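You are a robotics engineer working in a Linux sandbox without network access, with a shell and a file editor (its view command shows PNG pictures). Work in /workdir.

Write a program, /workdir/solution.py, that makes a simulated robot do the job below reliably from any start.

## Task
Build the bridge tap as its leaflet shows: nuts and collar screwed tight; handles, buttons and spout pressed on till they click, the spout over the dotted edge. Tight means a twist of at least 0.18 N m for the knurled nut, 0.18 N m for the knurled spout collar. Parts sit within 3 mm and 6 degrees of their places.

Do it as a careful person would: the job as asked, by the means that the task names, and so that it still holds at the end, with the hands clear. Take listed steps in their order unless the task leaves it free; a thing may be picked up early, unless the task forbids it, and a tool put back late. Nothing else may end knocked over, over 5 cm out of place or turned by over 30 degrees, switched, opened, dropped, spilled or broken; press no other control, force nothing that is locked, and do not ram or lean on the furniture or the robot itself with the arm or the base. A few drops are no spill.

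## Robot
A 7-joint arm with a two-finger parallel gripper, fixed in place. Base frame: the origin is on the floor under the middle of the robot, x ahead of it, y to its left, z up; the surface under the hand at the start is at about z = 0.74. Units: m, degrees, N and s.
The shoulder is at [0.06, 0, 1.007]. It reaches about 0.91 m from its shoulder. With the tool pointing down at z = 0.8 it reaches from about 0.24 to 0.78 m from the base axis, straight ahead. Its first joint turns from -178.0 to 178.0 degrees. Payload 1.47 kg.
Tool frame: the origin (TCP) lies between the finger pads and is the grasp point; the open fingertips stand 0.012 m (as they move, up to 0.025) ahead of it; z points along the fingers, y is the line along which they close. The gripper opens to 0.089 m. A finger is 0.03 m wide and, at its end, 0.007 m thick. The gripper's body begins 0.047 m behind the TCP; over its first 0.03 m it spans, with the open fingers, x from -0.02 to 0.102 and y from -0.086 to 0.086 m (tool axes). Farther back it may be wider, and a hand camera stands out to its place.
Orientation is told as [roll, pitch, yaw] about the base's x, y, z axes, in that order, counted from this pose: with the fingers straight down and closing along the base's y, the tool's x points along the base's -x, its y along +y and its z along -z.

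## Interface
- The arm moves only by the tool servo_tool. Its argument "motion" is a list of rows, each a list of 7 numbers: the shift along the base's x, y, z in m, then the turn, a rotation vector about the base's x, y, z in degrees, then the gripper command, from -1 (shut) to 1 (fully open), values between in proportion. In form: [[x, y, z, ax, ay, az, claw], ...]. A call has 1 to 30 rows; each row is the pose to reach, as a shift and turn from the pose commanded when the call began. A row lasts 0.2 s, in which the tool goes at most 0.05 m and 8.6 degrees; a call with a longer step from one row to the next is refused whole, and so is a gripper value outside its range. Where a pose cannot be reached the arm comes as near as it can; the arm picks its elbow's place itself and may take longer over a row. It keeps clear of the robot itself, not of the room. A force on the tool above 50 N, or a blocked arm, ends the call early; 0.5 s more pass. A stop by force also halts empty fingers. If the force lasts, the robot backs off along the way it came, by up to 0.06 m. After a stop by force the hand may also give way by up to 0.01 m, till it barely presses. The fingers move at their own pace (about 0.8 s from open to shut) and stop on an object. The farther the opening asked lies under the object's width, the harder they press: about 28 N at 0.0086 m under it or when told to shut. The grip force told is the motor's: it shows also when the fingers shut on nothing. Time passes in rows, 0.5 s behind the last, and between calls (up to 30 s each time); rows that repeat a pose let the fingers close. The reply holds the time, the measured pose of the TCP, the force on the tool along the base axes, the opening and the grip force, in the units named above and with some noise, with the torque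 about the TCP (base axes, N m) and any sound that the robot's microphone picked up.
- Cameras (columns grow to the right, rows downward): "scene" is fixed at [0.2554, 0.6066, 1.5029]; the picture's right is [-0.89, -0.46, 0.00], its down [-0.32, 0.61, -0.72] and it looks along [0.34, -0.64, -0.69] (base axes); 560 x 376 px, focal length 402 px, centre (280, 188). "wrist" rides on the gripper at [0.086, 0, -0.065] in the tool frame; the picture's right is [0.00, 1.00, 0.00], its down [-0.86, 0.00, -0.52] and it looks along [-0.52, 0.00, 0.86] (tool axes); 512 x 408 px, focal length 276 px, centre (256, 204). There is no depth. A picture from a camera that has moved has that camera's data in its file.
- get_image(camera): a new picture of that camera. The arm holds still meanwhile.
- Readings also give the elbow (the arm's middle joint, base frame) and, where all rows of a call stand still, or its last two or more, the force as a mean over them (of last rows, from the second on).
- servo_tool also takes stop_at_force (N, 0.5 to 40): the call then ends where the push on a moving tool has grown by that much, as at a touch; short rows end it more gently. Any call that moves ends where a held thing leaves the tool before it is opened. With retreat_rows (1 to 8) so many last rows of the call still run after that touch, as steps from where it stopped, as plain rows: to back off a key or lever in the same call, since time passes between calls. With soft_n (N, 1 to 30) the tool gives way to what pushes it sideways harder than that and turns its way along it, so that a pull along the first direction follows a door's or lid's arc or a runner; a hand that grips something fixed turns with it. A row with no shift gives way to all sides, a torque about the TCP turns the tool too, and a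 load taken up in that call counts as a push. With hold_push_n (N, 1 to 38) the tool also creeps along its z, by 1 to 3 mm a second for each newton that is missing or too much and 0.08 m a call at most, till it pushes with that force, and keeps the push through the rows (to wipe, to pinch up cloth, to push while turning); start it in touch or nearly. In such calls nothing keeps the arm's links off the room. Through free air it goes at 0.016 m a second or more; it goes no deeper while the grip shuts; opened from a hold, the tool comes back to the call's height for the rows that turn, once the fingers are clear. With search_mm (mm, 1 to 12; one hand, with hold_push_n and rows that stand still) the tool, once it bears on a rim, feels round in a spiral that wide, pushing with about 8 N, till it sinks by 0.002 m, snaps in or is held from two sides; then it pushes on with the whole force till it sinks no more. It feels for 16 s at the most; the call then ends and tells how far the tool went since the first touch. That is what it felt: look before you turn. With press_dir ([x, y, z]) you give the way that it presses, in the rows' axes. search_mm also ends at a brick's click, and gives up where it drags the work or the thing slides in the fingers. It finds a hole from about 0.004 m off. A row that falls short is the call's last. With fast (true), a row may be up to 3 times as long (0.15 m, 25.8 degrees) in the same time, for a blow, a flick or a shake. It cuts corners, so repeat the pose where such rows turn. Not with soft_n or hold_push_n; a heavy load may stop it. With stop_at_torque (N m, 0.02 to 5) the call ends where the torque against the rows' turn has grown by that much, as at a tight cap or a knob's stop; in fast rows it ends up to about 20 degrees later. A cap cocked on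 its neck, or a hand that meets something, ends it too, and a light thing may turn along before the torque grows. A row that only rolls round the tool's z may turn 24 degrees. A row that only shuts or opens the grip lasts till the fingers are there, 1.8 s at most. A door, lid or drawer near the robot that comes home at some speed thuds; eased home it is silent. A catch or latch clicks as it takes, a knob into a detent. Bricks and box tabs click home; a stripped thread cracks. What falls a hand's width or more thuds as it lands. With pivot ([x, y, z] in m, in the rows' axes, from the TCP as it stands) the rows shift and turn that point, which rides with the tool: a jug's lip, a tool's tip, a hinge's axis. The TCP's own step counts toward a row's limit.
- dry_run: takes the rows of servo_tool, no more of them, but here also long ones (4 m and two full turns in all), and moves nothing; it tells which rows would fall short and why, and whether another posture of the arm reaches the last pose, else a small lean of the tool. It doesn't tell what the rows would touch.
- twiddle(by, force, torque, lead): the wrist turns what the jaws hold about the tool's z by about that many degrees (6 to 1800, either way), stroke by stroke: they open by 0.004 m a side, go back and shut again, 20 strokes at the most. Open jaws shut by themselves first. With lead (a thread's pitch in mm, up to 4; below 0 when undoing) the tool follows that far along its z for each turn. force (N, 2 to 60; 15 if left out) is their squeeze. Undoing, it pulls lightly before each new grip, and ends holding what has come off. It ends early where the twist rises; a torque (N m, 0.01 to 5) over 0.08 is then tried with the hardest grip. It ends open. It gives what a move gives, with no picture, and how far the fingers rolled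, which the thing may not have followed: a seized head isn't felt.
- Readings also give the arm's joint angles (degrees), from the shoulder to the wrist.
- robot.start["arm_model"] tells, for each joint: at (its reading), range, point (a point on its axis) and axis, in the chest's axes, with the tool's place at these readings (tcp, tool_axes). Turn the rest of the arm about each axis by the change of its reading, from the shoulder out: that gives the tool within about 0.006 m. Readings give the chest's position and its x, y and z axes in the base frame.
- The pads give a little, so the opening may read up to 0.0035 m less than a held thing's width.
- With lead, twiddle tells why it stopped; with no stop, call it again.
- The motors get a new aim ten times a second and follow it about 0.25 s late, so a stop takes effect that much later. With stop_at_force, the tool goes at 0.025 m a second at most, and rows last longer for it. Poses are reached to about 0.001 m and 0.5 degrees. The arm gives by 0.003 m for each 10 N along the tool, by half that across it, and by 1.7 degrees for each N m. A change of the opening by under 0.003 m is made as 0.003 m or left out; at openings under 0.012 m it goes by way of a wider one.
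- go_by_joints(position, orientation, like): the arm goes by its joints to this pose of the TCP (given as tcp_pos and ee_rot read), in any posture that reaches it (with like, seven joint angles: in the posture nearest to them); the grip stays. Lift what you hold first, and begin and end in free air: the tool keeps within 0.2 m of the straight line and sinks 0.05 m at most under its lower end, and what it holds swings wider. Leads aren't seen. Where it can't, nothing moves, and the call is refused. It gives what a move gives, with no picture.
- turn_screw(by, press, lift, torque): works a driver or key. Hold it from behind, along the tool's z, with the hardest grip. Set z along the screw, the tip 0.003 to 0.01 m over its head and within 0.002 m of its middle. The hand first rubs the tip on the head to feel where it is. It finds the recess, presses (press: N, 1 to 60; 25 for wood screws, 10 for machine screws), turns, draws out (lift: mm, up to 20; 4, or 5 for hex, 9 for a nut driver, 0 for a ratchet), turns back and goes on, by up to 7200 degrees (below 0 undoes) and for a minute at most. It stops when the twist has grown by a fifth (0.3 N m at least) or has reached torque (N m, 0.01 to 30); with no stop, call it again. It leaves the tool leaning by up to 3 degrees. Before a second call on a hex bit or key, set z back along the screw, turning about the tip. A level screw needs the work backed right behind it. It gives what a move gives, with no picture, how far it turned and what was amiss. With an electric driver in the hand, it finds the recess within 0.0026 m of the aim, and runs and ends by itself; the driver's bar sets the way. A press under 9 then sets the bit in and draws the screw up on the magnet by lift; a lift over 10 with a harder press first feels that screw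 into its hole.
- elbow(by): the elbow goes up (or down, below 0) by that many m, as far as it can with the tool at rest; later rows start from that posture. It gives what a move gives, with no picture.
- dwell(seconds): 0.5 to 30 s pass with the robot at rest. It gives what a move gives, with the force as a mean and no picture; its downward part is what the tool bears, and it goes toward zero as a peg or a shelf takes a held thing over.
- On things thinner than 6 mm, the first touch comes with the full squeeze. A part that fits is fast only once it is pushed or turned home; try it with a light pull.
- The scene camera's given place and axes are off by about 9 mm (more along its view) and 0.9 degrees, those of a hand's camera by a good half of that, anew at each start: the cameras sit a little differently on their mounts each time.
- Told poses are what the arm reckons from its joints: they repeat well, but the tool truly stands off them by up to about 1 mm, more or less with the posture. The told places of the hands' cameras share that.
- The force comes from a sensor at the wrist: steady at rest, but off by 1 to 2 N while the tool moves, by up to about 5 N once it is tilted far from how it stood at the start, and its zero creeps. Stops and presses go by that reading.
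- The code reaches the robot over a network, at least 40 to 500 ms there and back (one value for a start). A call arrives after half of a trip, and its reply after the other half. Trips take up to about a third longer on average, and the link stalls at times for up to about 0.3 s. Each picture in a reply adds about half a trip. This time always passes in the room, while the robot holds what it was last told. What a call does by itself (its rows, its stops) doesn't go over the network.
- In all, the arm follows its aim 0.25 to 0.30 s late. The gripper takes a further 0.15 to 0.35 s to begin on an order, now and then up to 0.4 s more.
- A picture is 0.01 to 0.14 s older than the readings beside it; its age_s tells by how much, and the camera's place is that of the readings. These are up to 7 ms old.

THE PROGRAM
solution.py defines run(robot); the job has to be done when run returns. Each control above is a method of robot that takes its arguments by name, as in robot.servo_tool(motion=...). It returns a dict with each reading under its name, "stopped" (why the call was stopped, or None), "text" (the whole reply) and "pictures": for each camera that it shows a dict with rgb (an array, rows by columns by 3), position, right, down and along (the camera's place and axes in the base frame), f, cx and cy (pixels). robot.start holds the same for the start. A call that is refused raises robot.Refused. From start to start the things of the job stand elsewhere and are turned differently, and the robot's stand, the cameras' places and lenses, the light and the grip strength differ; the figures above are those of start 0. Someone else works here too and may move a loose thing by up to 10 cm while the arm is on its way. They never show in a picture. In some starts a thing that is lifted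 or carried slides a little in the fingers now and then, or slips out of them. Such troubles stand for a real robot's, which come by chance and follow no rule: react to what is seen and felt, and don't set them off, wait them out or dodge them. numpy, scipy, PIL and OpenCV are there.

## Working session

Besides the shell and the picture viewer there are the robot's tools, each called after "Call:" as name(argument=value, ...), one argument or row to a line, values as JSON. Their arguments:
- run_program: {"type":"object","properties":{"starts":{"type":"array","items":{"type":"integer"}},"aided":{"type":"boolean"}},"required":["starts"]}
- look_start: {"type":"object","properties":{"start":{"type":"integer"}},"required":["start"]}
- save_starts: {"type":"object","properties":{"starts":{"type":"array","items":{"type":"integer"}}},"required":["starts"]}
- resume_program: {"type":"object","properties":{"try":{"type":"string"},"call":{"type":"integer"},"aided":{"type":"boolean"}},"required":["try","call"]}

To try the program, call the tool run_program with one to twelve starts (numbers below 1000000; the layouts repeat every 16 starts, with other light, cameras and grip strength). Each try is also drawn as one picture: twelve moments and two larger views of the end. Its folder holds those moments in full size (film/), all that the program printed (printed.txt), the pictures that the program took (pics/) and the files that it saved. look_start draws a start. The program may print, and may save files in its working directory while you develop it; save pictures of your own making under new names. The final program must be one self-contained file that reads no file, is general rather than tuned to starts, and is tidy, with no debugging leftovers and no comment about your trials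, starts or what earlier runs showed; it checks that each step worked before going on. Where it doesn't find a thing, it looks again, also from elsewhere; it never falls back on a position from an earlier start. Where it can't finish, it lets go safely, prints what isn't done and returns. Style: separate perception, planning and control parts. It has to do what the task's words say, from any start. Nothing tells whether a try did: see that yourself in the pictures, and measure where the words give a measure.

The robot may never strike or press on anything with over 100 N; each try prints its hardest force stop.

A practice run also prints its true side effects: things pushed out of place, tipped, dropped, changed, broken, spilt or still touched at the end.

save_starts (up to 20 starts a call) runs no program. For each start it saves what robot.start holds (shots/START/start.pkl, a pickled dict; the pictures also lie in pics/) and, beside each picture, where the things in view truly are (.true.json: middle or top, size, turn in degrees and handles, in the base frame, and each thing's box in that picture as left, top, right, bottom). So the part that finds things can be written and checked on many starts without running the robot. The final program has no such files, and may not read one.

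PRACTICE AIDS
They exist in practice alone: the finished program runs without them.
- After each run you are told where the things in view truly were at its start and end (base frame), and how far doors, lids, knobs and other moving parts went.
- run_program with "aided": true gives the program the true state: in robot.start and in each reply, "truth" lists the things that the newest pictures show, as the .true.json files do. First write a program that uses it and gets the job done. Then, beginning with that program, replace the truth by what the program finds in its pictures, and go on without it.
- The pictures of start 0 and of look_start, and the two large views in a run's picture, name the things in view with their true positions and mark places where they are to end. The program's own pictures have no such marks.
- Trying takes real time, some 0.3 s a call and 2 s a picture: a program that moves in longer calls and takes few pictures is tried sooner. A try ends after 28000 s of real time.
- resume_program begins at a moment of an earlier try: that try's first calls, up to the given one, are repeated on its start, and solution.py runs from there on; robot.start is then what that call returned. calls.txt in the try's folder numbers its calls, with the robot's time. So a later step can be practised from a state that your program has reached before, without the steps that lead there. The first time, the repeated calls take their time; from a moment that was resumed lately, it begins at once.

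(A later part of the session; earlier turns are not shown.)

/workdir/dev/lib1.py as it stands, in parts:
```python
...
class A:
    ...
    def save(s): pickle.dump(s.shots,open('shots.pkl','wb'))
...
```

View /workdir/v/end308_check.png

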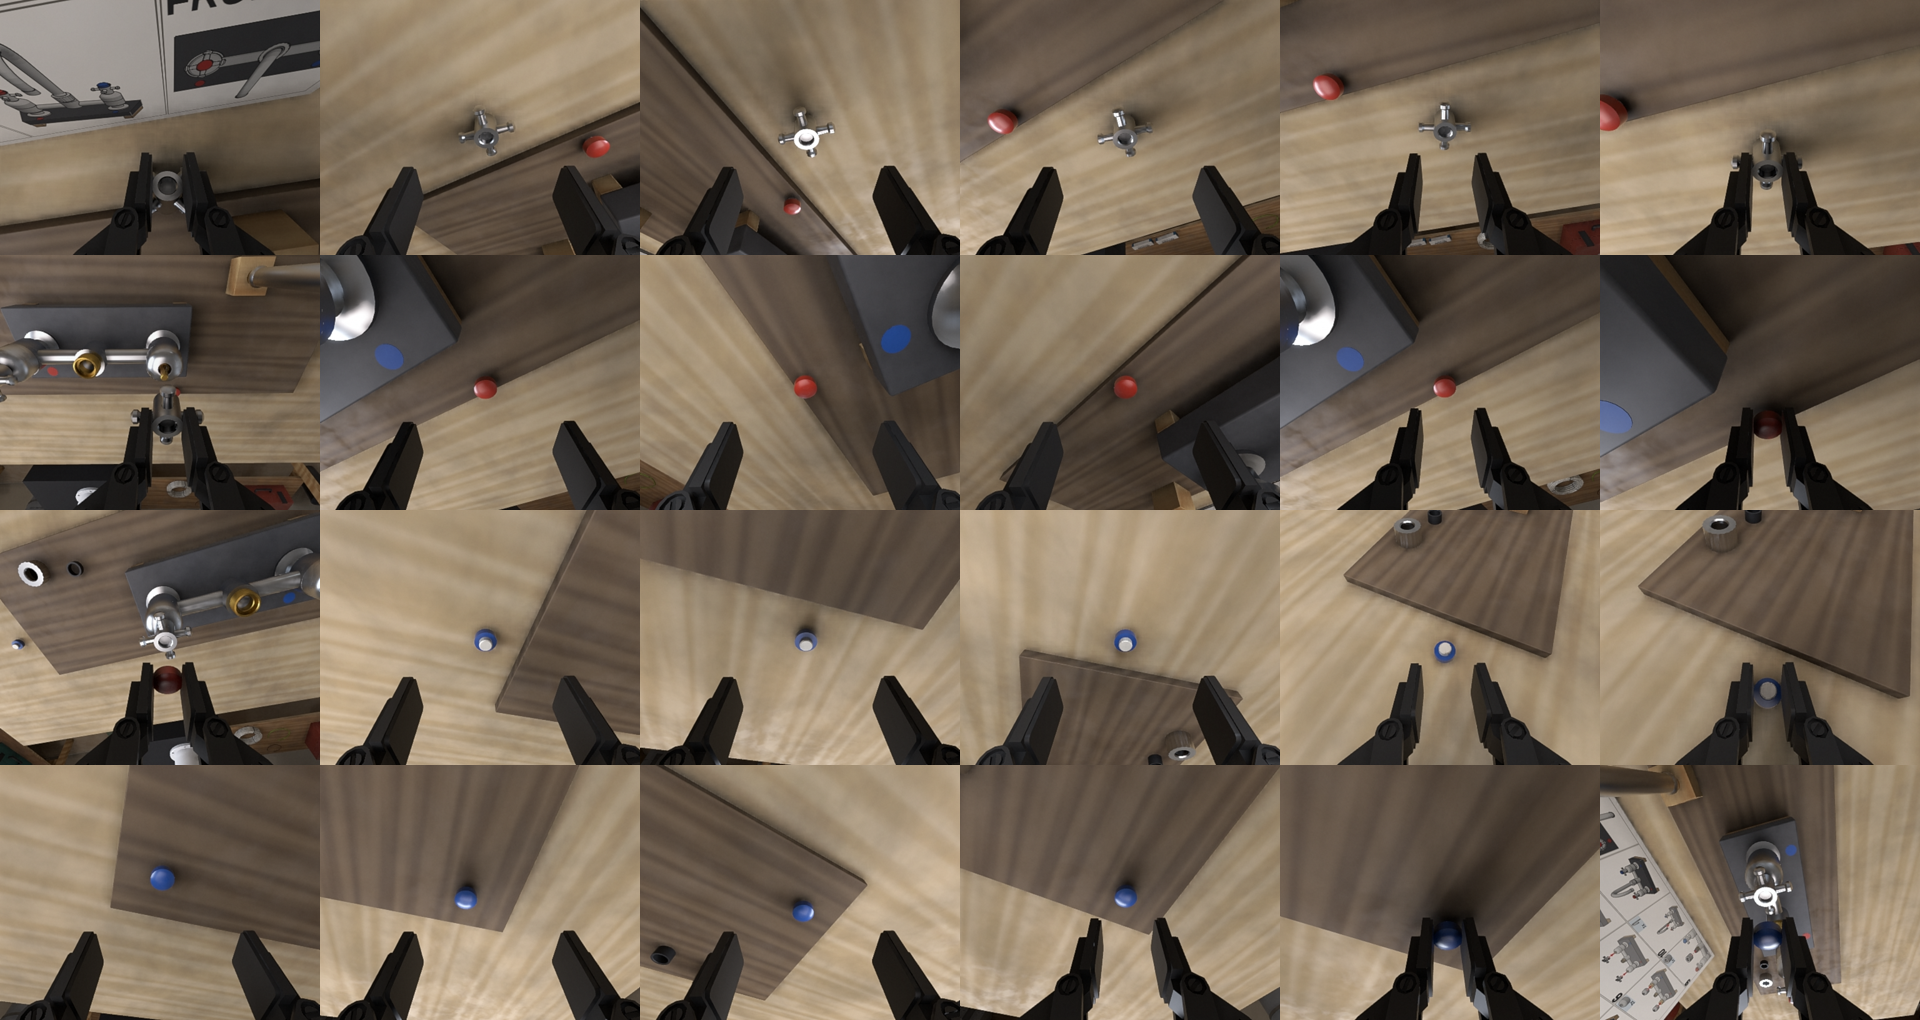

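```bash
cd /workdir/runs/042_start308; python3 - <<'E'
from PIL import Image, ImageDraw
import glob,os
fs=sorted(glob.glob('pics/*.png'),key=lambda f:int(os.path.basename(f).split('_')[0]))
sel=[f for f in fs if int(os.path.basename(f).split('_')[0])>992][-24:]
print([os.path.basename(f) for f in sel])
W,H=320,255
m=Image.new('RGB',(W*6,H*4))
for i,f in enumerate(sel):
    im=Image.open(f).convert('RGB').resize((W,H)); ImageDraw.Draw(im).text((4,4),os.path.basename(f),fill='yellow')
    m.paste(im,((i%6)*W,(i//6)*H))
m.save('/workdir/v/end308_check2.png')
E
```

```text
['1011_wrist.png', '1014_wrist.png', '1017_wrist.png', '1021_wrist.png', '1025_wrist.png', '1028_wrist.png', '1032_wrist.png', '1042_wrist.png', '1047_wrist.png', '1085_wrist.png', '1088_wrist.png', '1091_wrist.png', '1095_wrist.png', '1105_wrist.png', '1110_wrist.png', '1126_wrist.png', '1129_wrist.png', '1132_wrist.png', '1136_wrist.png', '1141_wrist.png', '1147_wrist.png', '1164_wrist.png']
```

View /workdir/v/end308_check2.png

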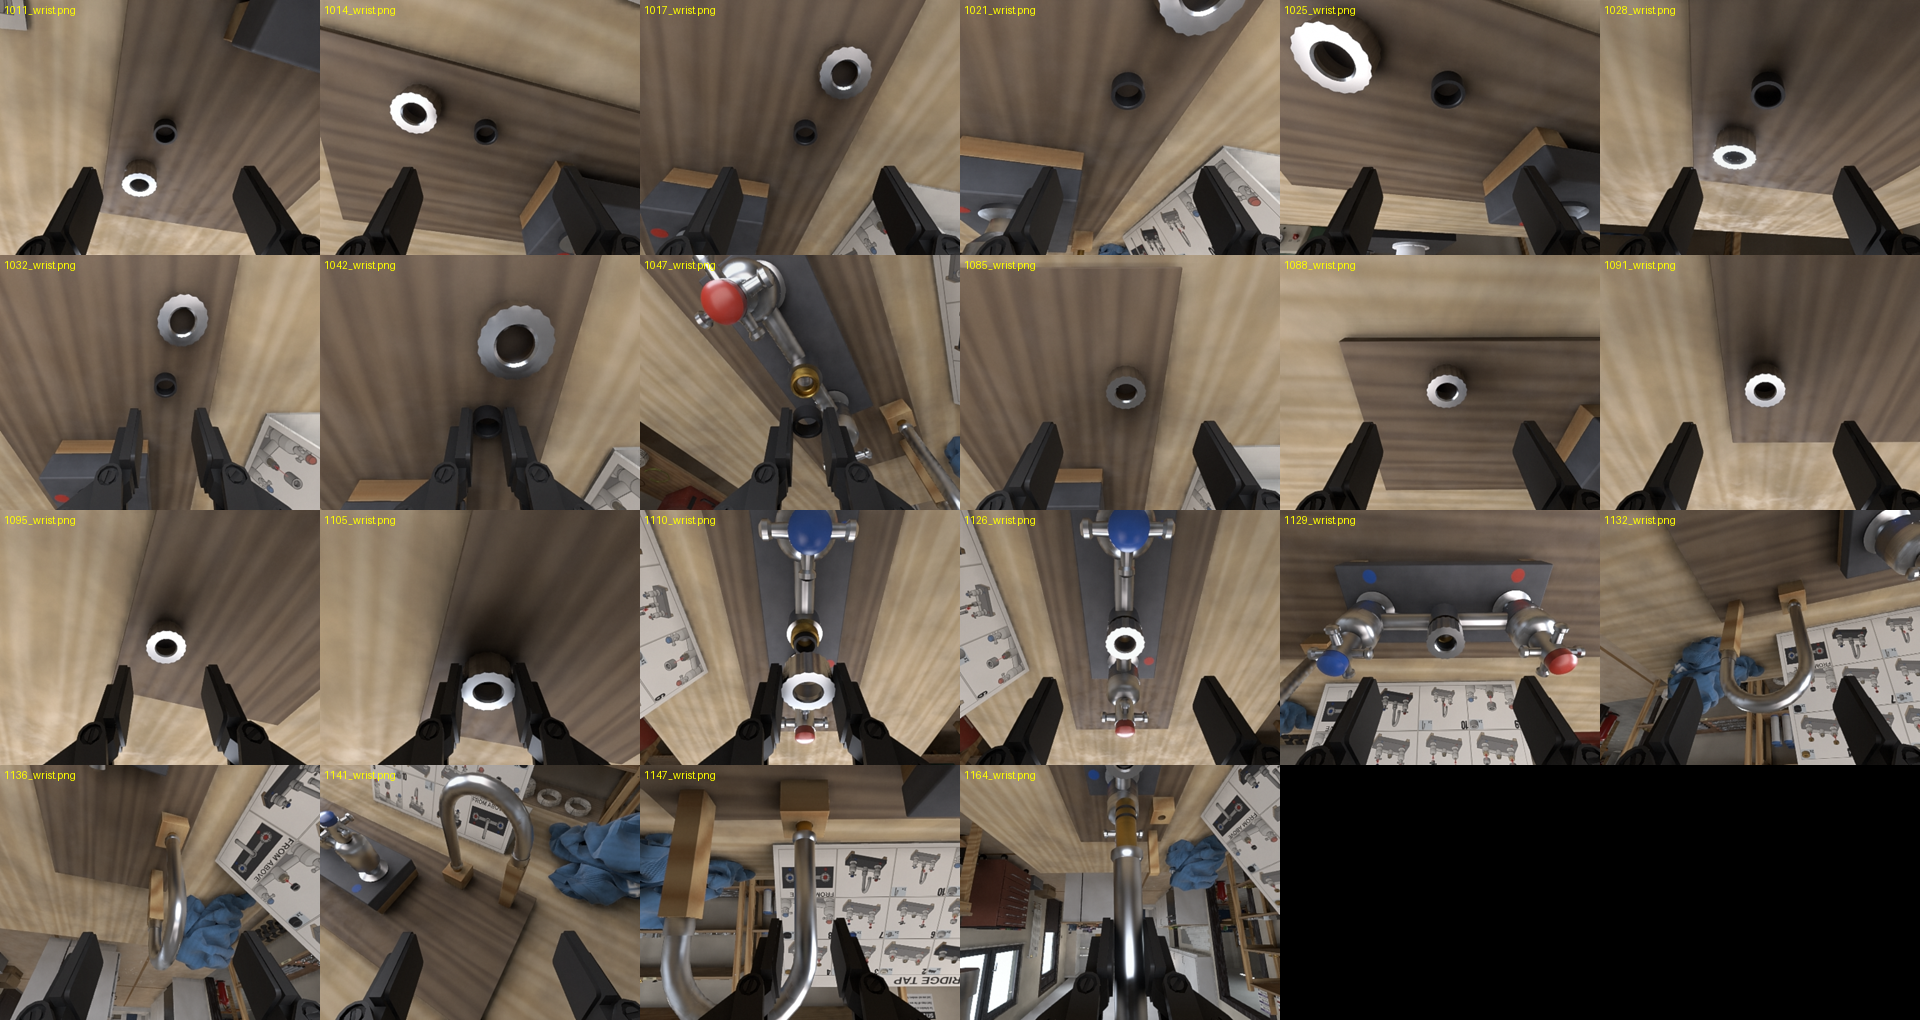

